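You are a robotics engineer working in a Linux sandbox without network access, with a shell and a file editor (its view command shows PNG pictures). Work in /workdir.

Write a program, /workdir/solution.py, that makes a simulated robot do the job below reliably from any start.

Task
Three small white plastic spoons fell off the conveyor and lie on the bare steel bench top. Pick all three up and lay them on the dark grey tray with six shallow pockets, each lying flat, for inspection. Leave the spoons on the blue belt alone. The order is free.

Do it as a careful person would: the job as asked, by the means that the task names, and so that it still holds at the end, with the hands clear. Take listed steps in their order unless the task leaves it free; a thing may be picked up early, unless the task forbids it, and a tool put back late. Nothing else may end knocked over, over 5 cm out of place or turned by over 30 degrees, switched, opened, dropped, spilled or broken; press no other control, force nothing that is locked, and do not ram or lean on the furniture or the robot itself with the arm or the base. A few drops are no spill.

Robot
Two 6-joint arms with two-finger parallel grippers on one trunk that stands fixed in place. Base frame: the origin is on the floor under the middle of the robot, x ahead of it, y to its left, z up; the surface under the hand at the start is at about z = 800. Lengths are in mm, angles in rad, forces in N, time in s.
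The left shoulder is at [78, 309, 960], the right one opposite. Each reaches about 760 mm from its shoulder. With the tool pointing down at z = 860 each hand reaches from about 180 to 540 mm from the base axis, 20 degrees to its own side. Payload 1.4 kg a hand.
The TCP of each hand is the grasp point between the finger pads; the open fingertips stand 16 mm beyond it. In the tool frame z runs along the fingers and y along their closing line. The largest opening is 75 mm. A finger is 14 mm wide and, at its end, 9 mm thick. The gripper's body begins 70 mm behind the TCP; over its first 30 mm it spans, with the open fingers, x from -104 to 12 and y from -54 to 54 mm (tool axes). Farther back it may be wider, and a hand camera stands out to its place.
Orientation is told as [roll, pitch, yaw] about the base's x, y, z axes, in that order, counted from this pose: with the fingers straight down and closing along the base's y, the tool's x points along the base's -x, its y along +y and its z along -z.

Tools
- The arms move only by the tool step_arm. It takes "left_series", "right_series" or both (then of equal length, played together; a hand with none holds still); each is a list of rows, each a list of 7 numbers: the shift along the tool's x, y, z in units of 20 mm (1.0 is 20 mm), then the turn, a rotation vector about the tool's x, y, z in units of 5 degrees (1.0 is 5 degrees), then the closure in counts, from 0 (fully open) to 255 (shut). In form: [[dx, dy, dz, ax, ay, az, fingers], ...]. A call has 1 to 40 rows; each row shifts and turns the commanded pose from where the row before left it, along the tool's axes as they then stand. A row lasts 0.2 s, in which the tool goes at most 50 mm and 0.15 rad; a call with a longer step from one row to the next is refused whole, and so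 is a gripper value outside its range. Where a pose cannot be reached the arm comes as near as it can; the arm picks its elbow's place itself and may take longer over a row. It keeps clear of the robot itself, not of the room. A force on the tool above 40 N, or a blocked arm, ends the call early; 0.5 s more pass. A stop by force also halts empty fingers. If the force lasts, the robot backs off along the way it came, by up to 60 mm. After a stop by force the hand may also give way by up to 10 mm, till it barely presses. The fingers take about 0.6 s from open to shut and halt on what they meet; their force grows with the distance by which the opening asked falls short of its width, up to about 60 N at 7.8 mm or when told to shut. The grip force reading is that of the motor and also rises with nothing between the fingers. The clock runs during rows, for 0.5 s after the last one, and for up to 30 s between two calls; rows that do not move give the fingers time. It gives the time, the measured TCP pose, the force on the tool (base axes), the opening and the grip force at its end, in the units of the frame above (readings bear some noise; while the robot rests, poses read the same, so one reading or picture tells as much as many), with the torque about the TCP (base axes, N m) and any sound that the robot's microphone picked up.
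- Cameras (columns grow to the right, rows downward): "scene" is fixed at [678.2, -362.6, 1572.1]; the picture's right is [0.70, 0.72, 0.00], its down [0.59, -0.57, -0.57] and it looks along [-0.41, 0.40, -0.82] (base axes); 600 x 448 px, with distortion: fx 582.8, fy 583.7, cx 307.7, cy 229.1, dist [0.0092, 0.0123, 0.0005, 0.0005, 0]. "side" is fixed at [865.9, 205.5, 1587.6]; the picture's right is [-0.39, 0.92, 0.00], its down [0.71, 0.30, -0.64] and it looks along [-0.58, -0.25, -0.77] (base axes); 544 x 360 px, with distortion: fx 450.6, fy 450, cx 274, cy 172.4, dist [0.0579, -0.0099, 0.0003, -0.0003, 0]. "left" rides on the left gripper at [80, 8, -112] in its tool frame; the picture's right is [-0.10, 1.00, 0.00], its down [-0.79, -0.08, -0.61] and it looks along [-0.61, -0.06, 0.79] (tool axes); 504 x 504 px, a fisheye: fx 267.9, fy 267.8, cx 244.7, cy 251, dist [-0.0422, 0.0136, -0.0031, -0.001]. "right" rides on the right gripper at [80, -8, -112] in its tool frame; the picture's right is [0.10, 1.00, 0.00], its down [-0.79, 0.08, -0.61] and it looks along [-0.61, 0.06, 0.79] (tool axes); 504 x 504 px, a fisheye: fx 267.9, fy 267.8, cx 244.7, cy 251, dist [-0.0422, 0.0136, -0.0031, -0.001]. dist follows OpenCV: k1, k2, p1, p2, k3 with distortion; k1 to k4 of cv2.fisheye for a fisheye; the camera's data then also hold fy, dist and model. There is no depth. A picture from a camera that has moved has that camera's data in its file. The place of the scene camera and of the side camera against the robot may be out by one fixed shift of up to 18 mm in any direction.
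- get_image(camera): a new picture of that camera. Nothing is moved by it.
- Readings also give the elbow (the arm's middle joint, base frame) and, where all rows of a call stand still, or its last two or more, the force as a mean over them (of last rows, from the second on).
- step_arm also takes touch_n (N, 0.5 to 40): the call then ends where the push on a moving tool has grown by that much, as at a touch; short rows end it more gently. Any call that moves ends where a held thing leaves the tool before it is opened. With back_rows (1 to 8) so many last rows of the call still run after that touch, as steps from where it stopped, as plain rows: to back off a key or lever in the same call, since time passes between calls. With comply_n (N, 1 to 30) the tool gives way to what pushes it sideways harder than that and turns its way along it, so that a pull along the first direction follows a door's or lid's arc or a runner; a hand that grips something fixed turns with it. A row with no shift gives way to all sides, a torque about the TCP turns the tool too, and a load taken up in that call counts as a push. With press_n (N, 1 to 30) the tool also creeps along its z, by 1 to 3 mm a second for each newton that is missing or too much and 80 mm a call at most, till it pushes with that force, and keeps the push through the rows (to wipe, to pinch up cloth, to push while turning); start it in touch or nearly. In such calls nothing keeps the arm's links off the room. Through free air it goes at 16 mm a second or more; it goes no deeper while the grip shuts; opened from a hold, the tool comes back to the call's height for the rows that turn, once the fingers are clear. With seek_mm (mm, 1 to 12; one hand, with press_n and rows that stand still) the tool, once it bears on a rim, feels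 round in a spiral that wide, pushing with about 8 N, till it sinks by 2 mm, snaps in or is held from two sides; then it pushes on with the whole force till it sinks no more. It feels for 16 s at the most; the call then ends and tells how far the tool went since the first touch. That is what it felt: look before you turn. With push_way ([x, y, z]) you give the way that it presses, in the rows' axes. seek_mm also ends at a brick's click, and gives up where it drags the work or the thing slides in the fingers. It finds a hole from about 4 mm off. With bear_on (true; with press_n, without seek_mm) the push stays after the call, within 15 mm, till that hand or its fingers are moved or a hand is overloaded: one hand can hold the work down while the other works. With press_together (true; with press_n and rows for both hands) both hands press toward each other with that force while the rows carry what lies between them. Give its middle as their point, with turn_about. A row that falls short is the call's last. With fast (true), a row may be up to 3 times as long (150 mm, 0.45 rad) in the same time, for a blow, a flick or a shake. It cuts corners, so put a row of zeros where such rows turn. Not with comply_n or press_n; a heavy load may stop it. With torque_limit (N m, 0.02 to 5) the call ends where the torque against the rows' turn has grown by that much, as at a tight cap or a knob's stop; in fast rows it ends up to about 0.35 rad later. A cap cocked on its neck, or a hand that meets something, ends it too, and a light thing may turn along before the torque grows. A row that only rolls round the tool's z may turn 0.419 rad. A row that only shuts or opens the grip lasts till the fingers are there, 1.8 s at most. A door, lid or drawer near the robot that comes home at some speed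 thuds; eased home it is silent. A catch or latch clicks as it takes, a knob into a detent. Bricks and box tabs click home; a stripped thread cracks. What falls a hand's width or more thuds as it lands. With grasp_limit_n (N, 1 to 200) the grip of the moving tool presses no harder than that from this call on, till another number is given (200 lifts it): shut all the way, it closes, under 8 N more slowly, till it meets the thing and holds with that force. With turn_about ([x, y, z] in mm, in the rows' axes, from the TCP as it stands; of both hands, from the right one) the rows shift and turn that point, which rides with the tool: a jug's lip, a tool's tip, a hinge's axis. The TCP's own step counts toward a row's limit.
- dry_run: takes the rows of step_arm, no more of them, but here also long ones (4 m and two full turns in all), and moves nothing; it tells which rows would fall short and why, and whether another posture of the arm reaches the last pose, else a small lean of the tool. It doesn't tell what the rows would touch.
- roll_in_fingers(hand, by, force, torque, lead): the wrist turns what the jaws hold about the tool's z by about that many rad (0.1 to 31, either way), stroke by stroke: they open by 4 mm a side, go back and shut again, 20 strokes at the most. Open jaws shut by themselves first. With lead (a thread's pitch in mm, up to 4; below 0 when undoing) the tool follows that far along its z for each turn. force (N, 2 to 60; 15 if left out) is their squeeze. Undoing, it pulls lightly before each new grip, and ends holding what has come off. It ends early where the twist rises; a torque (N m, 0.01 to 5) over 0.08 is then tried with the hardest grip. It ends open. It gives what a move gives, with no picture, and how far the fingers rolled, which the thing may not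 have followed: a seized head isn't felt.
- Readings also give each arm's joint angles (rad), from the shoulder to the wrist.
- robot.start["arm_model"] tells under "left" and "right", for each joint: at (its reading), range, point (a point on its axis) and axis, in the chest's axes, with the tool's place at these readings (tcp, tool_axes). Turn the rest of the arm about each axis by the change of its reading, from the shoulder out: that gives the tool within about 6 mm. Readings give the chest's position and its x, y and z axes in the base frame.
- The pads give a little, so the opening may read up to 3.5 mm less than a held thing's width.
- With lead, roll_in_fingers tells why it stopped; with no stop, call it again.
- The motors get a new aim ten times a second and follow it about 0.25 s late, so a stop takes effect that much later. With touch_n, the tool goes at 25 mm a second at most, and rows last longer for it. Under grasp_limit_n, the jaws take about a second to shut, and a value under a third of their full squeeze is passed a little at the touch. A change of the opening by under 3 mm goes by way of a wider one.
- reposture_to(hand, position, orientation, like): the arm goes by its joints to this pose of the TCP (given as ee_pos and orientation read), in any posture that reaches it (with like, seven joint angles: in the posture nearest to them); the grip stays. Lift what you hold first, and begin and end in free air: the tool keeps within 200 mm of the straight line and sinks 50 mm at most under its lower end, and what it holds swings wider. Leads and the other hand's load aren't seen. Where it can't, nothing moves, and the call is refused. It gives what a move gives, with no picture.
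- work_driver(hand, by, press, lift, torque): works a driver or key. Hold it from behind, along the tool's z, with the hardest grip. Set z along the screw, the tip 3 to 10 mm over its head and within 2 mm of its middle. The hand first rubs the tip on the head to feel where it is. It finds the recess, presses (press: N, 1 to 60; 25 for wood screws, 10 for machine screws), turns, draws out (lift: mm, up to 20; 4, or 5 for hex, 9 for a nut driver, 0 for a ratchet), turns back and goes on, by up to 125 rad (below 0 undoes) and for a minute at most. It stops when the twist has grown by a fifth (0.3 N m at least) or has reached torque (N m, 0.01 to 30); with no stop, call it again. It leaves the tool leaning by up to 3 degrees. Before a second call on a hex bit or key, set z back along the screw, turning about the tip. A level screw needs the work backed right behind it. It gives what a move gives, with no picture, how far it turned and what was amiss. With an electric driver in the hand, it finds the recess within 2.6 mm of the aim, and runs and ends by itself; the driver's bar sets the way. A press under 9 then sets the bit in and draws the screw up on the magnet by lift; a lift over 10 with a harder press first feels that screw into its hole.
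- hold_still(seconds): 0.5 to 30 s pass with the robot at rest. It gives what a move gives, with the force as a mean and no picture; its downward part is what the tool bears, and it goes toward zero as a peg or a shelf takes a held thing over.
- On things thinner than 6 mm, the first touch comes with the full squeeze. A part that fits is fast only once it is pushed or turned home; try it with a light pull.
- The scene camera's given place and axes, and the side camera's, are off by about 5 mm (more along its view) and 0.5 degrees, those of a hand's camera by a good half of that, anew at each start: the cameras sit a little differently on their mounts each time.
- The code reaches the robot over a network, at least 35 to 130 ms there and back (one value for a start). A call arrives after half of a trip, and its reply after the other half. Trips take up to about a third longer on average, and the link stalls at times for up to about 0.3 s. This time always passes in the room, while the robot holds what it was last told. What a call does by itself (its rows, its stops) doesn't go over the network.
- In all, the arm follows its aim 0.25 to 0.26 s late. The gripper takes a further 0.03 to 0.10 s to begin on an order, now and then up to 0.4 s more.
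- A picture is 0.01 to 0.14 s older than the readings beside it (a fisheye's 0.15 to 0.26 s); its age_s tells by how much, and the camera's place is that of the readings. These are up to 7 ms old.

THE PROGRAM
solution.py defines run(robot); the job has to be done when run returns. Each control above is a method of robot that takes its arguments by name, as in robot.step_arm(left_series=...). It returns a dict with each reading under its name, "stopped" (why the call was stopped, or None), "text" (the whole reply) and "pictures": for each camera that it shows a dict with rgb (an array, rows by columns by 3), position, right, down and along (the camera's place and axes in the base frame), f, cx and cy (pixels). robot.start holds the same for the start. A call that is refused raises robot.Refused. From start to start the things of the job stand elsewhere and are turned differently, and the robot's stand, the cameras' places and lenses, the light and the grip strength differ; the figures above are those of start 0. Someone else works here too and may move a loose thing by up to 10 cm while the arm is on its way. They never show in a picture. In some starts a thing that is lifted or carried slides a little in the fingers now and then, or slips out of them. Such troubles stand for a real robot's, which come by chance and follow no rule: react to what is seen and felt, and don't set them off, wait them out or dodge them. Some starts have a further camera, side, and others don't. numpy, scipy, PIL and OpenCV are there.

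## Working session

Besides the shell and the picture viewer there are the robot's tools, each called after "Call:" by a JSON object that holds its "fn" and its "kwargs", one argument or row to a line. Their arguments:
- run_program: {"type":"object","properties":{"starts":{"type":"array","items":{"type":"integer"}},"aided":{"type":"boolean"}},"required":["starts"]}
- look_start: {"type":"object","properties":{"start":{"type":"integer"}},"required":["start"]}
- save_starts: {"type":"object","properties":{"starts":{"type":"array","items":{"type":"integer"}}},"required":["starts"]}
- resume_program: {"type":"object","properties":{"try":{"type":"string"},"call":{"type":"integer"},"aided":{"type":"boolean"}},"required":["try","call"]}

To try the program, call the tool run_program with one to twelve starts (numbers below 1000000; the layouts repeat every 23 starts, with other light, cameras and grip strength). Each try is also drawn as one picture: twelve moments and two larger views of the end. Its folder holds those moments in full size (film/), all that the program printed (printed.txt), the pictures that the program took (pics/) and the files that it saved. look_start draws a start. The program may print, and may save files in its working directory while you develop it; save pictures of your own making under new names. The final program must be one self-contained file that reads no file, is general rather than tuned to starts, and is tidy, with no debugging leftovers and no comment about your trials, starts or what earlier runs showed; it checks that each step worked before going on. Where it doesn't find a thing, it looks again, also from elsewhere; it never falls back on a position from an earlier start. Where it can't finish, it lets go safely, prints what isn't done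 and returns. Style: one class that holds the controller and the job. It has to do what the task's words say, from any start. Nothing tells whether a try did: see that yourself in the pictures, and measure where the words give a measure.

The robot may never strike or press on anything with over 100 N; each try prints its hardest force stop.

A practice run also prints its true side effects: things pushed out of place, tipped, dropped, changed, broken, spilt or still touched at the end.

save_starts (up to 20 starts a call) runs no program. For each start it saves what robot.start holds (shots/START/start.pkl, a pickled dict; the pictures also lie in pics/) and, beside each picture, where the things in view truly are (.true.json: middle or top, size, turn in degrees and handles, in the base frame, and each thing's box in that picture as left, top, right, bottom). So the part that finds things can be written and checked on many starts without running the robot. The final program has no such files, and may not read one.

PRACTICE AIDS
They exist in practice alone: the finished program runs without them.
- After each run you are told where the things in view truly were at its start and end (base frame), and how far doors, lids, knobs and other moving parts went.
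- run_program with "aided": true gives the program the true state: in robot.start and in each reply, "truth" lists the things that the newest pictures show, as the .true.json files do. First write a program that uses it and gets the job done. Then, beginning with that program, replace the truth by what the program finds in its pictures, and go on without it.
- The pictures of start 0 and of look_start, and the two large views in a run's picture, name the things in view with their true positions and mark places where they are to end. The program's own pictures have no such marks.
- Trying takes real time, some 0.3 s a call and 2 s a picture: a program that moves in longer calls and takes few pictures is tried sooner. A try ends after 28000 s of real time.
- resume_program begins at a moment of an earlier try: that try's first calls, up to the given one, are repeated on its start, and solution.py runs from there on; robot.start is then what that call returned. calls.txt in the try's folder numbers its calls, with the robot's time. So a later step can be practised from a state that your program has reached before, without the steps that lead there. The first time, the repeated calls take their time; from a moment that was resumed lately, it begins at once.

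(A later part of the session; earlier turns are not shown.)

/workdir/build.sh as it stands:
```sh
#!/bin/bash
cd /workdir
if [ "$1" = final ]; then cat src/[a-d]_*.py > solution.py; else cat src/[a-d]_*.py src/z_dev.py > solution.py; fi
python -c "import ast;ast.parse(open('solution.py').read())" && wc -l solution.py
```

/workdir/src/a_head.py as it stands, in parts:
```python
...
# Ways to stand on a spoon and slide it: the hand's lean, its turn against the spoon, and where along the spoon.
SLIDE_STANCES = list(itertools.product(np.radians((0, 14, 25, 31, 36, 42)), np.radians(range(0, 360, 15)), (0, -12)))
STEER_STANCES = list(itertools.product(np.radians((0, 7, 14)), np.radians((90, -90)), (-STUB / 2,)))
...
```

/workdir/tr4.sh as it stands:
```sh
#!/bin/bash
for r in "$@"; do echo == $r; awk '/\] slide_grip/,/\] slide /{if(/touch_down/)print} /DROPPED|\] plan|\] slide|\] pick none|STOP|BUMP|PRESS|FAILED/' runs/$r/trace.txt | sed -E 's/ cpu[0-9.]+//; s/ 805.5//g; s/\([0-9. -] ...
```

```bash
cd /workdir; sed -n 481,700p src/d_job.py; cat src/z_dev.py | head -80
```

```text
    def pick(self, grip):
        """Take a spoon; gives its pose in the tool's axes, or None."""
        hand, spoon = grip.hand, grip.spoon
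        spoon.tries += 1
        if not (self.approach(grip) and self.straddle(grip)):
            return None
        if grip.by_stub:
            self.pinch(hand)
        self.set_fingers(hand, 0)
        self.arms[hand].span = grip.span
        if not self.holding(hand):
            self.set_fingers(hand, OPENING)
            return None
        self.forget(spoon)
        tool = self.tool(hand)
        centred = apply(tool, (inverse(tool) @ spoon.pose)[:3, 3] * (1, 0, 1))
        return inverse(tool) @ flat_pose(*centred, heading(tool) + math.pi * (grip.offset[0, 0] < 0))

    def put_down(self, hand, place, lean):
        """Set the held spoon down on the bench and let go."""
        if self.travel(hand, tool_over(place, lean, CARRY_HEIGHT), CARRY_HEIGHT) and self.holding(hand):
            if self.settle(hand, tool_over(place, lean, AIM_HEIGHT), 2.0):
                self.touch_down(hand, tool_over(place, lean))
        self.set_fingers(hand, self.arms[hand].span + 12)

    def lay(self, grip, held):
        """Carry the held spoon to a free pocket and let it go just over the ribs; False if that did not work."""
        hand, chosen_at, low = grip.hand, None, False

        def aim(height):
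            place = self.pocket(index) @ flat_pose(0, 0, height, turned + math.pi * (held[0, 0] > 0))
            return place @ flat_pose(STUB / 2, 0, 0, 0)

        for slack in np.linspace(1, 2, 10):     # a stiff arm may never stand quite right
            if chosen_at is None or gap(chosen_at, self.tray) > 10:
                strain, index, turned = self.best_pocket(hand, grip.lean)
                if strain == math.inf:
                    return False
                chosen_at, low = self.tray, False
                moved = self.travel(hand, aim(CARRY_HEIGHT - TRAY_HEIGHT) @ inverse(held), CARRY_HEIGHT)
            else:
                moved, low = self.settle(hand, aim(RELEASE_HEIGHT) @ inverse(held), 0.9), True
            view = self.look(hand)
            if not self.holding(hand):
                return False
            found = match_spoon(view, self.tool(hand) @ held, grip.spoon.flipped, 10, 0.3)
            if found.score > SURE_SCORE:
                held = inverse(self.tool(hand)) @ found.pose
            if not self.measure_tray(view):
                view, chosen_at = self.view_of(hand, self.tray[:2, 3], 260), None
                if not (view and self.measure_tray(view)):
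                    return False
                continue
            miss = inverse(aim(RELEASE_HEIGHT)) @ self.tool(hand) @ held
            if low and (abs(np.r_[miss[:3, 3], heading(miss)]) < slack * RELEASE_TOLERANCE).all():
                self.set_fingers(hand, OPENING)
                return True
            if not moved:
                chosen_at = None
        return False

    def transfer(self, grip):
        """Move one spoon on its way, and look at what has come of it."""
        hand, held = grip.hand, self.pick(grip)
        if held is None:
            print("A spoon could not be taken where it was seen; looking again.")
            self.look_round(hand, grip.spoon.pose[:2, 3])
            return
        if grip.relay or not self.lay(grip, held):
            if self.holding(hand):
                print("Setting a spoon down on the bench, to take it anew.")
                self.put_down(hand, self.free_spot(grip), grip.lean)
            else:
                print("A spoon slipped out of the fingers; looking for it.")
            point = self.tool(hand)[:2, 3]
            self.rise(hand, BENCH_Z + TIP + LOOK_HEIGHT)
            self.set_fingers(hand, OPENING)
            self.look_round(hand, point)
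        self.checked = self.inspect_tray(hand)

    # ------------------------------------------------------------ putting right what has fallen badly

    def slide_grip(self, spoon, goal, steer):
        """The easiest way to set the fingertips on a spoon and slide it to a goal; None if there is none."""
        best, least = None, math.inf
        for (lean, turned, along), hand in itertools.product(STEER_STANCES if steer else SLIDE_STANCES, HANDS):
            offset = flat_pose(along, 0, 0, turned)
            from_rim = min(map(self.off_tray, footprint(spoon.pose @ offset, SLIDE_OPENING)))
            cost = base = 6 * lean + 0.05 * abs(along) + (0 if steer else 0.5 * max(5 - from_rim, 0))
            for place in path_between(spoon.pose @ offset, goal @ offset, 50):
                if cost < least:
                    cost = max(cost, base + self.strain(hand, place, lean))
            if cost < least:
                best, least = SimpleNamespace(spoon=spoon, hand=hand, lean=lean, offset=offset), cost
        return best

    def slide(self, spoon, goal, steer=False):
        """Slide a spoon toward a goal under the fingertips, then check the tray; False if no hand can get at it."""
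        grip, step = self.slide_grip(spoon, goal, steer), inverse(spoon.pose) @ goal
        if grip is None:
            return False
        print("Sliding a spoon that lies badly.")
        hand, tray = grip.hand, self.tray
        if self.approach(grip) and self.hover(grip, AIM_HEIGHT + RIM_HEIGHT):
            self.set_fingers(hand, STEER_OPENING if steer else SLIDE_OPENING)
            self.touch_down(hand, tool_for(grip, RIM_HEIGHT))
            press = dict(press_n=SLIDE_FORCE, push_way=(-self.tool(hand)[2, :3]).tolist())     # straight down
            self.play(hand, [STILL] * 6, **press)
            target = spoon.pose @ step @ inverse(spoon.pose) @ self.tool(hand)
            for _ in range(3):
                target[2, 3] = self.tool(hand)[2, 3]
                change = self.joints_for(hand, target)[0] - self.joints(hand)
                if not self.drive(hand, change, pace=4.0, **press) or gap(target, self.tool(hand)) < 2:
                    break
        self.checked = self.inspect_tray(hand)
        self.drag += np.linalg.norm(apply(self.tray - tray, TRAY_OUTLINE), axis=1).max()
        return True

    def slide_clear(self, spoon):
        """Slide a spoon that cannot be taken where it lies to an open place toward the middle of the bench."""
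        def merit(goal):
            way = [self.room(place, spoon) for place in path_between(spoon.pose, goal, 10)]
            safe = off_middle(goal) < max(off_middle(spoon.pose) + 5, 25) and min(way) > min(way[0] - 2, 35)
            return safe, min(way[-1], 40) - 0.1 * gap(goal, spoon.pose) - 0.3 * off_middle(goal)

        spoon.tries += 1
        self.look_round(nearer_hand(spoon.pose), spoon.pose[:2, 3], 225)
        start, by_tray = spoon.pose, self.off_tray(spoon.pose) < BY_TRAY
        lengths = (NUDGE_LENGTH,) if by_tray else (20, 35, 50, 75, 100)
        goal = max((pose(position=(far * math.cos(angle), far * math.sin(angle), 0)) @ start
                    for far in lengths for angle in np.arange(24) * math.pi / 12), key=merit)
        risky = by_tray and self.drag + NUDGE_LENGTH > MOST_DRAG
        if spoon.score > SURE_SCORE and not risky and self.slide(spoon, goal):
            self.look_round(nearer_hand(goal), (start + goal)[:2, 3] / 2, 225)
            if gap(start, spoon.pose) > 10:
                spoon.tries = 0

    def seat(self, spoon):
        """Nudge a spoon that lies askew on the tray toward a free pocket, unless that puts the tray at risk."""
        def effort(goal):
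            return gap(goal, spoon.pose) + 40 * abs(wrap(heading(goal) - heading(spoon.pose)))

        self.nudges += 1
        spoon.pose = raised(spoon.pose, 4)
        edge = self.conveyor[0, 0] - EDGE_TO_PLATE
        goals = [self.pocket(index) @ flat_pose(0, 0, 0, turned) @ flat_pose(STUB / 2, 0, 0, 0)
                 for index in self.free_pockets(but=spoon) for turned in (0, math.pi)]
        for goal in sorted(goals, key=effort):
            way = (goal - spoon.pose)[:3, 3]
            step = way * NUDGE_LENGTH / max(np.linalg.norm(way), NUDGE_LENGTH)
            supported = min(spoon.pose[0, 3], self.tray[0, 3] - 10) + min(step[0], 0) > edge + 20
            risky = not supported or self.drag + np.linalg.norm(step) > MOST_DRAG
            if not risky and self.slide(spoon, pose(position=step - way) @ goal, steer=True):
                return

    # ------------------------------------------------------------ the whole job

    def work(self):
        surveys = 0
        for _ in range(ROUNDS):
            askew = [spoon for spoon in self.laid if not spoon.seated and self.nudges < NUDGES]
            ranked = sorted(self.loose, key=lambda spoon: 0.03 * spoon.tries - spoon.score)
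            likely = [spoon for spoon in ranked[:max(SPOONS - len(self.laid), 0)]
                      if spoon.score > SURE_SCORE - 0.02 * (surveys - 1) and spoon.tries < 3 + 2 * surveys]
            clue = max((spoon for spoon in self.loose if not spoon.tries), key=lambda spoon: spoon.score, default=None)
            if self.checked and askew:
                self.seat(askew[0])
            elif self.checked and len(self.laid) >= SPOONS:
                return
            elif self.checked and likely:
                grip = self.plan(likely)
                if grip:
                    self.transfer(grip)
                else:
                    self.slide_clear(likely[0])
            elif self.checked and clue:
                clue.tries += 1
                self.look_round(nearer_hand(clue.pose), clue.pose[:2, 3], 225)
            elif surveys < len(SURVEY_TURNS):
                self.survey(SURVEY_TURNS[surveys])
                self.checked = self.inspect_tray(HANDS[-1])
                surveys += 1
            else:
                return

    def run(self):
        try:
            self.work()
        except self.robot.Refused as refusal:
            print(f"The robot refused a move: {refusal}")
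        for hand in HANDS:
            if self.holding(hand):
                self.touch_down(hand, raised(self.tool(hand), BENCH_Z + TIP - self.tool(hand)[2, 3]))
                self.set_fingers(hand, self.arms[hand].span + 12)
            self.park(hand)
        seated = sum(spoon.seated for spoon in self.laid)
        if not self.checked:
            print("Not done: the tray could not be " + ("found." if self.tray is None else "checked."))
        elif seated >= SPOONS:
            print("Done: all three spoons lie flat in pockets of the tray.")
        else:
            print(f"Not done: {len(self.laid)} of {SPOONS} spoons lie on the tray, {seated} of them flat in a pocket.")


def run(robot):
    SpoonJob(robot).run()


# ======== development tail: logging only
import pickle, time, functools
np.set_printoptions(precision=2, suppress=True, linewidth=200)
_LOG = []
_JOB = []
class _Proxy:
    def __init__(s, r): s._r = r; s.start = r.start; s.Refused = r.Refused; s.n = 0; _LOG.append(('start', r.start))
    def __getattr__(s, name):
        f = getattr(s._r, name)
        def g(**k):
            o = f(**k); s.n += 1
            _LOG.append((name, {a: b for a, b in o.items() if a != 'text'}))
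            if o.get('stopped'): print('   STOP', s.n, o['stopped'][:150])
            if 'sound' in o.get('text', '') or 'thud' in o.get('text', ''): print('   SOUND', s.n, [l for l in o['text'].split('\n') if 'sound' in l or 'thud' in l])
            return o
        return g
def _p(m): return '(%.1f %.1f %.1f %.0f)' % (*m[:3, 3], math.degrees(heading(m)))
def _wrap(name, show):
    if not hasattr(SpoonJob, name): return
    f = getattr(SpoonJob, name)
    def g(self, *a, **k):
        n = self.robot.n; t = time.process_time()
        o = f(self, *a, **k)
        try: txt = show(self, o, *a, **k)
        except Exception as e: txt = 'ERR %r' % e
        if txt: print('[%d-%d t%.0f cpu%.1f] %s %s' % (n, self.robot.n, self.reading['clock'], time.process_time() - t, name, txt))
        return o
    setattr(SpoonJob, name, g)
def _loose(j): return ' '.join('%s%.2f/%d%s' % (_p(s.pose), s.score, s.tries, 'F' * s.flipped) for s in j.loose)
def _laid(j): return ' '.join('%s%s%s%s' % (s.pockets, _p(inverse(j.tray) @ s.pose) if not s.seated else '', 'F' * s.flipped, '' if s.seated else 'ASKEW%.2f' % s.score) for s in j.laid)
def _err(j, h, tool): e = difference(tool, j.tool(h)); return '%s %s deg' % (e[:3].round(1), np.degrees(e[3:]).round(1))
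_wrap('measure_tray', lambda j, o, v, *a, **k: '%s %s' % (v.hand, 'q%.2f n%d d%.0f %s tilt %s' % (v.tray.quality, v.tray.edges, np.linalg.norm(v.tray.frame[:3, 3]), _p(j.tray), np.degrees((v.pose @ v.tray.frame)[:2, 2]).round(1)) if o else 'none'))
_wrap('survey', lambda j, o, *a: '%s %s ' % (j.conveyor[0, :2], j.cups[:, :3].round().tolist()) + _loose(j) + ''.join('\n     %s %s %s mount %s' % (h, np.degrees(j.arms[h].errors[:6]).round(1), j.arms[h].errors[6:].round(1), j.arms[h].mount[:3, 3].round(1)) for h in HANDS))
_wrap('note_spoons', lambda j, o, *a, **k: _loose(j))
_wrap('inspect_tray', lambda j, o, *a: '%s laid %s | %s' % (o, _laid(j), _loose(j)))
_wrap('plan', lambda j, o, *a: o and '%s %s turned %.0f lean %.0f cost %.2f%s' % (o.hand, _p(o.spoon.pose), math.degrees(heading(o.offset)), math.degrees(o.lean), o.cost, ' RELAY' * bool(o.relay) + ' STUB' * bool(o.by_stub)) or 'none')
_wrap('go', lambda j, o, h, t, *a, **k: '' if o else 'FAILED %s %s %s' % (h, _p(t), _err(j, h, t)))
_wrap('settle', lambda j, o, h, t, *a, **k: _err(j, h, t) + ' F %s' % j.reading[h + '_ft_force'])
_wrap('touch_down', lambda j, o, h, t, *a, **k: 'h %.1f ' % o + _err(j, h, t) + ' F %s' % j.reading[h + '_ft_force'])
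_wrap('set_fingers', lambda j, o, h, w: '%s %s -> %s f %s at %s' % (h, w, j.reading[h + '_grip_width'], j.reading[h + '_grasp_force'], _p(j.tool(h))))
_wrap('pick', lambda j, o, *a: 'none' if o is None else str(o if isinstance(o, bool) else o[:3, 3].round(1)))
_wrap('slide_grip', lambda j, o, *a: o and '%s heading %.0f lean %.0f clear %.0f' % (o.hand, math.degrees(heading(o.spoon.pose @ o.offset)), math.degrees(o.lean), hand_clearance(j.conveyor, tool_for(o, 0))) or 'none')
_wrap('route', lambda j, o, *a: len(o) > 1 and 'ROUTE ' + ' '.join(map(_p, (j.tool(a[0]), *o))))
_wrap('slide', lambda j, o, s, g, **k: '%s %s -> %s' % (o, _p(s.pose), _p(g)))
_wrap('bumped', lambda j, o, h: o and 'BUMP %s %s' % (j.reading[h + '_ft_force'], j.reading[h + '_ft_torque']))
_wrap('drive', lambda j, o, h, *a, **k: 'press_n' in k and 'PRESS %s at %s F %s' % (o, _p(j.tool(h)), j.reading[h + '_ft_force']))
_wrap('play', lambda j, o, h, rows, **k: 'press_n' in k and rows[0] == STILL and 'PRESS still %s at %s lean %.0f F %s' % (o, _p(j.tool(h)), math.degrees(math.acos(-j.tool(h)[2, 2])), j.reading[h + '_ft_force']))
_wrap('put_down', lambda j, o, h, p, *a: _p(p))
_wrap('seat', lambda j, o, *a: 'drag %.1f nudges %d' % (j.drag, j.nudges))
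_wrap('lay', lambda j, o, *a: str(o))
_match = match_spoon
def match_spoon(view, guess, *a, **k):
    o = _match(view, guess, *a, **k)
    if len(a) > 2: print('     match %.2f %s moved %s' % (o.score, _p(o.pose), _p(inverse(guess) @ o.pose)))
    return o
_look = SpoonJob.look
def _look2(self, hand, *a, **k):
    v = _look(self, hand, *a, **k); _LOG.append(('view', dict(n=self.robot.n, hand=hand, pose=v.pose, tool=self.tool(hand), tray=self.tray, mount=self.arms[hand].mount))); return v
SpoonJob.look = _look2
_drive = SpoonJob.drive
def _drive2(self, hand, change, *a, **k):
    arm = self.arms[hand]; q = self.joints(hand); d = arm.direction.copy(); t0 = self.tool(hand)
    o = _drive(self, hand, change, *a, **k)
    _LOG.append(('drive', dict(n=self.robot.n, hand=hand, q=q, change=change, before=d, after=arm.direction.copy(), got=self.joints(hand) - q, done=o, k=k, a=a, t0=t0, t1=self.tool(hand), holding=self.holding(hand)))); return o
SpoonJob.drive = _drive2
_run = run
def run(robot):
    import io, contextlib, traceback
    out = io.StringIO()
    try:
        with contextlib.redirect_stdout(out): _run(_Proxy(robot))
    finally:
        pickle.dump(_LOG, open('log.pkl', 'wb')); open('trace.txt', 'w').write(out.getvalue()); print(out.getvalue().strip().split('\n')[-1])
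```

```bash
cd /workdir; cat src/b_tray.py src/c_spoon.py; ./tr4.sh 045_start20 045_start16 2>&1 | cut -c1-170 | head -70
```

```text
# ---------------------------------------------------------------- what stands in the way

def find_conveyor(views):
    """The conveyor's blocks, from its pale end plate with the belt above and the slot below; None if unclear."""
    step, total, count = 4.0, 0.0, 1
    xs, ys = np.arange(460, 760, step), np.arange(-520, 520, step)
    for view in views:
        red = np.log(view.rgb[..., 0] + 15.0)
        for z, inward in zip(PLATE_EDGES, (5, -5)):
            uv = pixels(view, np.stack(np.meshgrid(xs, ys, (z + inward, z - inward)), -1))
            seen = sample(view.clear, uv, 0).all(-1)
            total, count = total + seen * np.clip(sample(red, uv) @ (1, -1), -0.3, 0.3), count + seen
    scores = uniform_filter1d(total / count, round(PLATE_SLOT / step), axis=0)
    i, j = np.unravel_index(scores.argmax(), scores.shape)
    return CONVEYOR_BLOCKS + (xs[j], ys[i], 0, 0) if scores[i, j] > 0.16 else None


def find_cups(views):
    """A block round each brightly coloured cup, whose mouth looks coloured from every side."""
    step, votes = 5.0, 0
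    xs, ys = np.arange(360, 680, step), np.arange(-540, 540, step)
    for view in views:
        uv = pixels(view, np.stack(np.meshgrid(xs, ys, CUP_TOP), -1)[:, :, 0])
        coloured = sample(np.ptp(np.log(view.rgb + 15.0), axis=2), uv) > 0.5
        votes = votes + sample(view.clear, uv, 0) * np.where(coloured, 1, -1)
    _, _, patches, middles = cv2.connectedComponentsWithStats((votes > 1).astype(np.uint8))
    middles = middles[1:][patches[1:, cv2.CC_STAT_AREA] > 80] * step + (xs[0], ys[0])
    return np.reshape([(x - CUP_RADIUS, y, CUP_RADIUS, CUP_TOP) for x, y in middles], (-1, 4))


# ---------------------------------------------------------------- the tray

def rectangle_marks(centre, size):
    """Edge marks on the sides of a level rectangle, clear of its corners."""
    marks = []
    for axis, side in itertools.product((0, 1), (-1, 1)):
        outward, half_side = np.eye(3)[axis] * side, np.eye(3)[1 - axis] * (size[1 - axis] / 2 - 4)
        middle = np.r_[centre, 0] + outward * size[axis] / 2
        marks.append(edge_marks(middle - half_side, middle + half_side, outward, 5))
    return np.vstack(marks)


def tray_candidates(view, area):
    """Dark grey patches of the tray's size in brighter surroundings."""
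    step, half = 4.0, np.array(TRAY_SIZE) / 2
    grey, clear, xs, ys = top_view(view, area, flat_pose(0, 0, TRAY_Z - 3, 0), step)
    if clear.sum() < 200:
        return []
    share = grey / (np.percentile(grey[clear > 0], 75) + 1)
    bright = np.interp(share, (0.6, 0.75), (0, 1)).astype(np.float32) * clear
    dark = np.interp(share, (0.1, 0.22, 0.6, 0.75), (0, 1, 1, 0)).astype(np.float32) * clear
    yaws, scores = np.arange(0, math.pi, math.pi / 36), []
    for yaw in yaws:
        u, v = stencil_grid(124, step, yaw)
        outside = np.maximum(abs(u) - half[0], abs(v) - half[1])
        score = 1.0
        for image, stencil in ((dark, outside < 0), (bright, (outside > 0) & (outside < 20))):
            score = score * correlate(image, stencil) / np.maximum(correlate(clear, stencil), 0.6 * stencil.sum())
        scores.append(score)
    return peaks(np.array(scores), yaws, xs, ys, TRAY_Z, 70, 0.25, 5)


def fit_outline(view, prior, dark, bright):
    """A rough pose of the tray in the camera's axes, from its dark outline alone."""
    image = np.clip((view.grey - dark) / (bright - dark), 0.3, 0.65)
    frame, scale = prior, view.focal[0] / np.linalg.norm(prior[:3, 3])
    for reach in (16, 10, 6, 4):
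        marks = rectangle_marks((0, 0), TRAY_SIZE)
        facing = np.sum((inverse(frame)[:3, 3] - marks[:, 0]) * marks[:, 2], 1) > 0
        marks[facing, 0, 2] = -TRAY_HEIGHT
        edges = find_edges(view, image, frame, marks, 1, max(3, round(reach * scale)))
        use = edges.seen & (edges.strength > 0.1)
        frame, _ = fit_edges(view, frame, edges, use, prior, TRAY_SPREAD, max(0.7, reach * scale / 5))
    return frame


def fit_ribs(view, frame, prior, dark, bright):
    """Refine a rough pose on the edges of the tray's top; quality is the share of those in view that fit."""
    rim = rectangle_marks((0, 0), TRAY_SIZE)
    marks = np.vstack([rim] + [rectangle_marks(centre, POCKET_SIZE) for centre in POCKETS])
    on_rim = np.arange(len(marks)) < len(rim)
    level, pale = np.log(view.grey + 15), math.log(0.6 * dark + 0.4 * bright + 15)
    scale = view.focal[0] / np.linalg.norm(frame[:3, 3])
    for reach in (3.5, 2.5, 1.5, 1.2):
        eye = inverse(frame)[:3, 3] - marks[:, 0]
        facing = np.sum(eye * marks[:, 2], 1) / eye[:, 2] * on_rim    # a wall that shows is darker than the top
        edges = find_edges(view, level, frame, marks, np.where(facing > 0, -1, 1), max(2, round(reach * scale)))
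        seen = edges.seen & ((facing <= 0) | (facing > 0.4)) & (on_rim | (edges.profile.max(1) < pale))
        use = seen & (edges.strength > 0.05)
        frame, misses = fit_edges(view, frame, edges, use, prior, TRAY_SPREAD, max(0.4, reach * scale / 4))
    fitting = int(np.sum(abs(misses) < 0.9))
    return SimpleNamespace(frame=frame, edges=fitting, quality=fitting / max(seen.sum(), 1), dark=dark, bright=bright)


def fit_tray(view, guess):
    """The tray's pose in the camera's axes, found from a guess; None if it does not fit."""
    prior = inverse(view.pose) @ guess
    rim, _, outward = rectangle_marks((0, 0), TRAY_SIZE).transpose(1, 0, 2)
    shades = []
    for points, rank in ((np.vstack([rim * size for size in (0.3, 0.5, 0.7, 0.9)]), 45), (rim + 18 * outward, 60)):
        uv = pixels(view, points, prior)
        values = sample(view.grey, uv)[sample(view.clear, uv, 0) > 0]
        if len(values) < 25:
            return None
        shades.append(np.percentile(values, rank))
    if shades[1] < 1.2 * shades[0]:
        return None
    fits = [fit_ribs(view, frame, prior, *shades) for frame in (prior, fit_outline(view, prior, *shades))]
    fit = max(fits, key=lambda fit: fit.edges * fit.quality)
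    return fit if fit.edges >= 60 and fit.quality >= 0.7 else None


def find_tray(view, area):
    for guess in tray_candidates(view, area):
        for variant in ((0, 0, 0, 0), (0, 0, 0, math.pi / 2), (0, 16, 0, math.pi / 2), (0, -16, 0, math.pi / 2)):
            fit = fit_tray(view, guess @ flat_pose(*variant))
            if fit:
                return fit
    return None


# ---------------------------------------------------------------- spoons
# A spoon's pose has its origin over the middle of the bowl, level with its top, and its x axis away from the stub.
# A flipped spoon lies on its rim and shows the keel that runs along its underside.

def spoon_pattern(flipped):
    """Points of a spoon that look brighter (weight > 0) or darker than what is round them.

    The weights have a column for each of eight stretches of the rim, and a last one for the ribbed stub or the keel.
    """
    angle = np.linspace(0.45 - math.pi, math.pi - 0.45, 56)
    rim = np.c_[BOWL[0] * np.cos(angle), BOWL[1] * np.sin(angle) * (0.99 - 0.04 * np.cos(angle)), 0 * angle]
    outward = rim / (BOWL[0] ** 2, BOWL[1] ** 2, 1)
    outward /= np.linalg.norm(outward, axis=1, keepdims=True)
    if flipped:
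        rim += 0.5 * outward - (0, 0, 5)
        lines = [((x0, side * (y0 + off)), (x1, side * (y1 + off)), weight)
                 for x0, y0, x1, y1 in ((-29.5, 3.5, -18, 4.4), (-15, 4.4, -5, 3.8), (-3, 3.7, 7, 3.1))
                 for off, weight in ((-0.9, 1.1), (0.9, -1.1)) for side in (-1, 1)]
        lines += [((x, -2.4), (x, 2.4), weight) for x, weight in ((-31.7, -1), (-29.9, 1))]
    else:
        lines = [((-21, 5.8 * side), (-29, 4.3 * side), 1) for side in (-1, 1)]
        lines += [((x, -2.8), (x, 2.8), weight)
                  for x, weight in ((-20.0, 1), (-22.1, -2.5), (-24.3, 1.5), (-26.6, -2.5), (-29.3, 1.5))]
    stretches, last = np.repeat(np.eye(9)[:8], 7, axis=0), np.tile(np.eye(9)[8], (5, 1))
    parts = [(rim - 0.8 * outward, stretches), (rim + 1.3 * outward, -stretches)]
    parts += [(np.linspace((*start, 0), (*end, 0), 5), weight * last) for start, end, weight in lines]
    points, weights = (np.vstack(column) for column in zip(*parts))
    return points, weights / abs(weights).sum()


def fine_detail(grey, step, faint=0.015):
    """Thin bright and dark marks of a flat view, scaled to -1 .. 1 once their contrast is more than faint."""
    level = np.log(grey + 15)
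    band = cv2.GaussianBlur(level, (0, 0), 0.3 / step) - cv2.GaussianBlur(level, (0, 0), 1.3 / step)
    return band / (abs(band) + faint)


def match_spoon(view, guess, flipped, reach=2.0, swing=0.25):
    """The spoon that fits best near a guessed pose and in its plane."""
    step, half = 0.4, reach + 42
    detail = fine_detail(top_view(view, [(-half, half)] * 2, guess, step)[0], step, 0.004 if flipped else 0.015)
    points, weights = spoon_pattern(flipped)
    eye = (inverse(guess) @ view.pose)[:3, 3]
    parallax = points[:, 2:] * eye[:2] / eye[2]
    best = np.zeros(3)
    for span, count in (((reach, reach, swing), 2 * round(reach) + 1), ((0.8, 0.8, 0.06), 7), ((0.2, 0.2, 0.02), 5)):
        xs, ys, yaws = (middle + np.linspace(-size, size, count) for middle, size in zip(best, span))
        shifts = np.stack(np.meshgrid(xs, ys), -1).reshape(-1, 1, 2)
        places = np.array([apply(flat_pose(half, half, 0, yaw), points)[:, :2] - parallax + shifts for yaw in yaws])
        parts = sample(detail, places / step) @ weights
        rim = parts[..., :-1]      # where the steel glares, it is brighter than the bowl
        scores = np.maximum(rim, -0.7 * rim).sum(-1) + parts[..., -1]
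        if flipped:                # both sides have a rim, so the keel has to show
            scores = np.minimum(scores, 2.8 * parts[..., -1])
        k, i = np.unravel_index(scores.argmax(), scores.shape)
        best = np.r_[shifts[i, 0], yaws[k]]
    return SimpleNamespace(score=float(scores.max()), pose=guess @ flat_pose(*best[:2], 0, best[2]), flipped=flipped)


def is_white(view, place):
    """Whether a bowl has no colour but the cast that the steel has in this picture."""
    steel = np.median(view.rgb[(view.clear > 0) & (view.grey > np.median(view.grey))], axis=0)
    bowl = cv2.getRectSubPix(np.ascontiguousarray(view.rgb), (5, 5), pixels(view, place[:3, 3]).tolist())
    share = (bowl.mean((0, 1)) + 1) / (steel + 1)
    return share.max() < 1.25 * share.min()


def top_stencil(flipped, radius, step, yaw):
    """The part of a spoon's pattern that is level with its top, drawn at this yaw."""
    points, weights = spoon_pattern(flipped)
    points, weights = points[points[:, 2] == 0], weights[points[:, 2] == 0].sum(1)
    middle = round(radius / step)
    cells = np.round(apply(flat_pose(0, 0, 0, yaw), points) / step).astype(int) + middle
    stencil = np.zeros((2 * middle + 1,) * 2)
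    np.add.at(stencil, (cells[:, 1], cells[:, 0]), weights / abs(weights).sum())
    return stencil


def find_spoons(view, area, z, spacing=40, expected=()):
    """Pale things with a spoon's pattern whose top lies at height z, best first."""
    step, radius = 0.9, 33
    area = [(low - radius, high + radius) for low, high in area]
    grey, clear, xs, ys = top_view(view, area, flat_pose(0, 0, z, 0), step)
    detail = fine_detail(grey, step) * clear
    steel = np.percentile(view.grey[view.clear > 0], 70)
    pale = np.clip(5 * grey / steel - 2.3, 0, 1) * clear
    flaws = cv2.blur(1 - pale + 0.5 * abs(detail), (round(15 / step),) * 2)
    yaws = np.arange(-math.pi, math.pi, math.pi / 27)
    found = [match_spoon(view, raised(spoon.pose, z - spoon.pose[2, 3]), spoon.flipped, 5) for spoon in expected]
    for flipped in (False, True):
        scores = np.array([correlate(detail, top_stencil(flipped, radius, step, yaw)) for yaw in yaws])
        reverse = flat_pose(-23 if flipped else 0, 0, 0, math.pi)    # a rim or a keel looks alike from both ends
        for place in peaks(scores - (0.6 if flipped else 0.4) * flaws, yaws, xs, ys, z, spacing, 0.1, 7):
            found += [match_spoon(view, end, flipped, 3 if flipped else 2) for end in (place, place @ reverse)]
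    for spoon in found:
        flaw = sample(flaws, (spoon.pose[None, :2, 3] - (xs[0], ys[0])) / step)[0]
        shades = sample(view.grey, pixels(view, apply(spoon.pose, [(x, 0, 0) for x in range(-30, 10)]))) + 1
        spoon.score -= 0.5 * max(flaw - 0.2, 0) + max(0.7 - shades[:7].max() / np.median(shades[15:]), 0)
    spoons = []
    for spoon in sorted(found, key=lambda spoon: -spoon.score):
        apart = all((np.linalg.norm(apply(spoon.pose - better.pose, SPOON_PARTS), axis=1) > 12).all()
                    for better in spoons)
        if apart and spoon.score > SPOON_SCORE and is_white(view, spoon.pose):
            spoons.append(spoon)
    return spoons
== 045_start20
[47-47] slide_grip left heading -22 lean 42 clear 52
[57-64] touch_down h 1 [ 0  0 -1.9] [2 7 0.2] deg F [-3.3, 0.9, 0.0]
[64-65] P still True at (570 121 822 -21) lean 52 F [-1.6, 0.7, 2.9]
[66-66] bumped BUMP [8.9, -3.1, 4.3] [0.3, 0.94, -0.01]
[66-66] bumped BUMP [8.9, -3.1, 4.3] [0.3, 0.94, -0.01]
[65-66] P False at (557 123 823 -21) F [8.9, -3.1, 4.3]
[47-71] slide True (570 123 -156) -> (532 134 -157)
DROPPED lean 42 from (567 126 -157) moved [-5. -1.]
[78-78] slide_grip left heading -19 lean 42 clear 49
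[88-95] touch_down h 2 [ 0  0 -2.1] [2 6 0.2] deg F [-6.0, 3.0, -0.6]
[95-96] P still True at (564 121 823 -19) lean 51 F [-3.4, 1.3, 4.2]
[96-97] P True at (550 122 821 -18) F [5.2, -1.7, 3.1]
[97-98] P True at (539 124 819 -19) F [-1.0, 0.5, 8.1]
[98-99] P True at (531 128 815 -19) F [1.6, -0.8, 4.5]
[78-104] slide True (565 122 -153) -> (526 132 -154)
DROPPED lean 42 from (561 124 -154) moved [-1.  0.]
[110-110] slide_grip left heading -23 lean 36 clear 43
[120-127] touch_down h 2 [-0  1 -3. ] [1 3 0.3] deg F [-0.8, -0.4, 1.1]
[127-128] P still True at (560 122 824 -20) lean 40 F [-0.9, -0.1, 3.3]
[128-129] P True at (548 121 823 -19) F [3.8, -1.2, 4.4]
[129-130] P True at (530 127 817 -20) F [0.1, 0.6, 2.5]
[130-131] P True at (529 127 816 -19) F [5.1, -1.9, 2.7]
[110-137] slide True (563 123 -154) -> (526 131 -158)
DROPPED lean 36 from (561 123 -158) moved [-4. -5.]
== 045_start16
[48-48] slide_grip left heading 31 lean 42 clear 145
[58-66] touch_down h 0 [-1 -0 -1. ] [2 3 0.8] deg F [-5.7, 1.5, 0.3]
[66-67] P still True at (513 222 822 31) lean 44 F [-4.7, 1.2, 4.3]
[67-68] P True at (499 227 820 31) F [3.2, -0.5, 3.0]
   STOP 69 stopped in row 4 (left hand): the force on the tool passed its limit at 40 N (the readings are from
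[69-69] bumped BUMP [-2.1, 0.6, -0.3] [0.01, -0.09, 0.02]
[68-69] P False at (498 227 822 31) F [-2.1, 0.6, -0.3]
[48-73] slide True (529 229 16) -> (494 235 16)
DROPPED lean 42 from (529 227 16) moved [ 3. -1.]
[80-80] slide_grip left heading 36 lean 42 clear 141
[89-95] touch_down h 0 [-1.  -0 -1. ] [0 1 0.3] deg F [-4.0, 1.3, 0.6]
[95-96] P still True at (519 221 822 35) lean 43 F [-2.5, 0.6, 6.0]
[96-97] P True at (508 227 819 36) F [4.6, 0.8, 3.3]
[97-98] P True at (503 227 818 36) F [5.0, -0.4, 4.6]
[98-99] P True at (491 227 817 35) F [5.1, 1.3, 5.9]
[80-104] slide True (533 227 6) -> (498 232 6)
DROPPED lean 42 from (533 224 6) moved [-12.  -4.]
[112-112] slide_grip left heading 11 lean 36 clear 146
[123-131] touch_down h 0 [-0  0 -0.3] [2 5 0.5] deg F [-2.8, 0.1, 0.6]
[131-132] P still True at (518 216 822 10) lean 42 F [-4.1, 2.2, 4.6]
[132-133] P True at (510 219 820 10) F [4.1, -0.1, 2.0]
[133-134] P True at (497 221 819 10) F [1.1, -0.5, 5.5]
[134-135] P True at (489 224 818 10) F [1.5, -0.8, 5.3]
[112-141] slide True (520 219 11) -> (485 225 11)
DROPPED lean 36 from (520 217 11) moved [-36. -11.]
```

```bash
cd /workdir; sed -i 's/np.radians((0, 14, 25, 31, 36, 42))/np.radians((0, 14, 25, 31, 36))/' src/a_head.py; grep -n SLIDE_STANCES src/a_head.py; rm -rf src_v8; cp -r src src_v8; ./build.sh
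```

```text
104:SLIDE_STANCES = list(itertools.product(np.radians((0, 14, 25, 31, 36)), np.radians(range(0, 360, 15)), (0, -12)))
1406 solution.py
```

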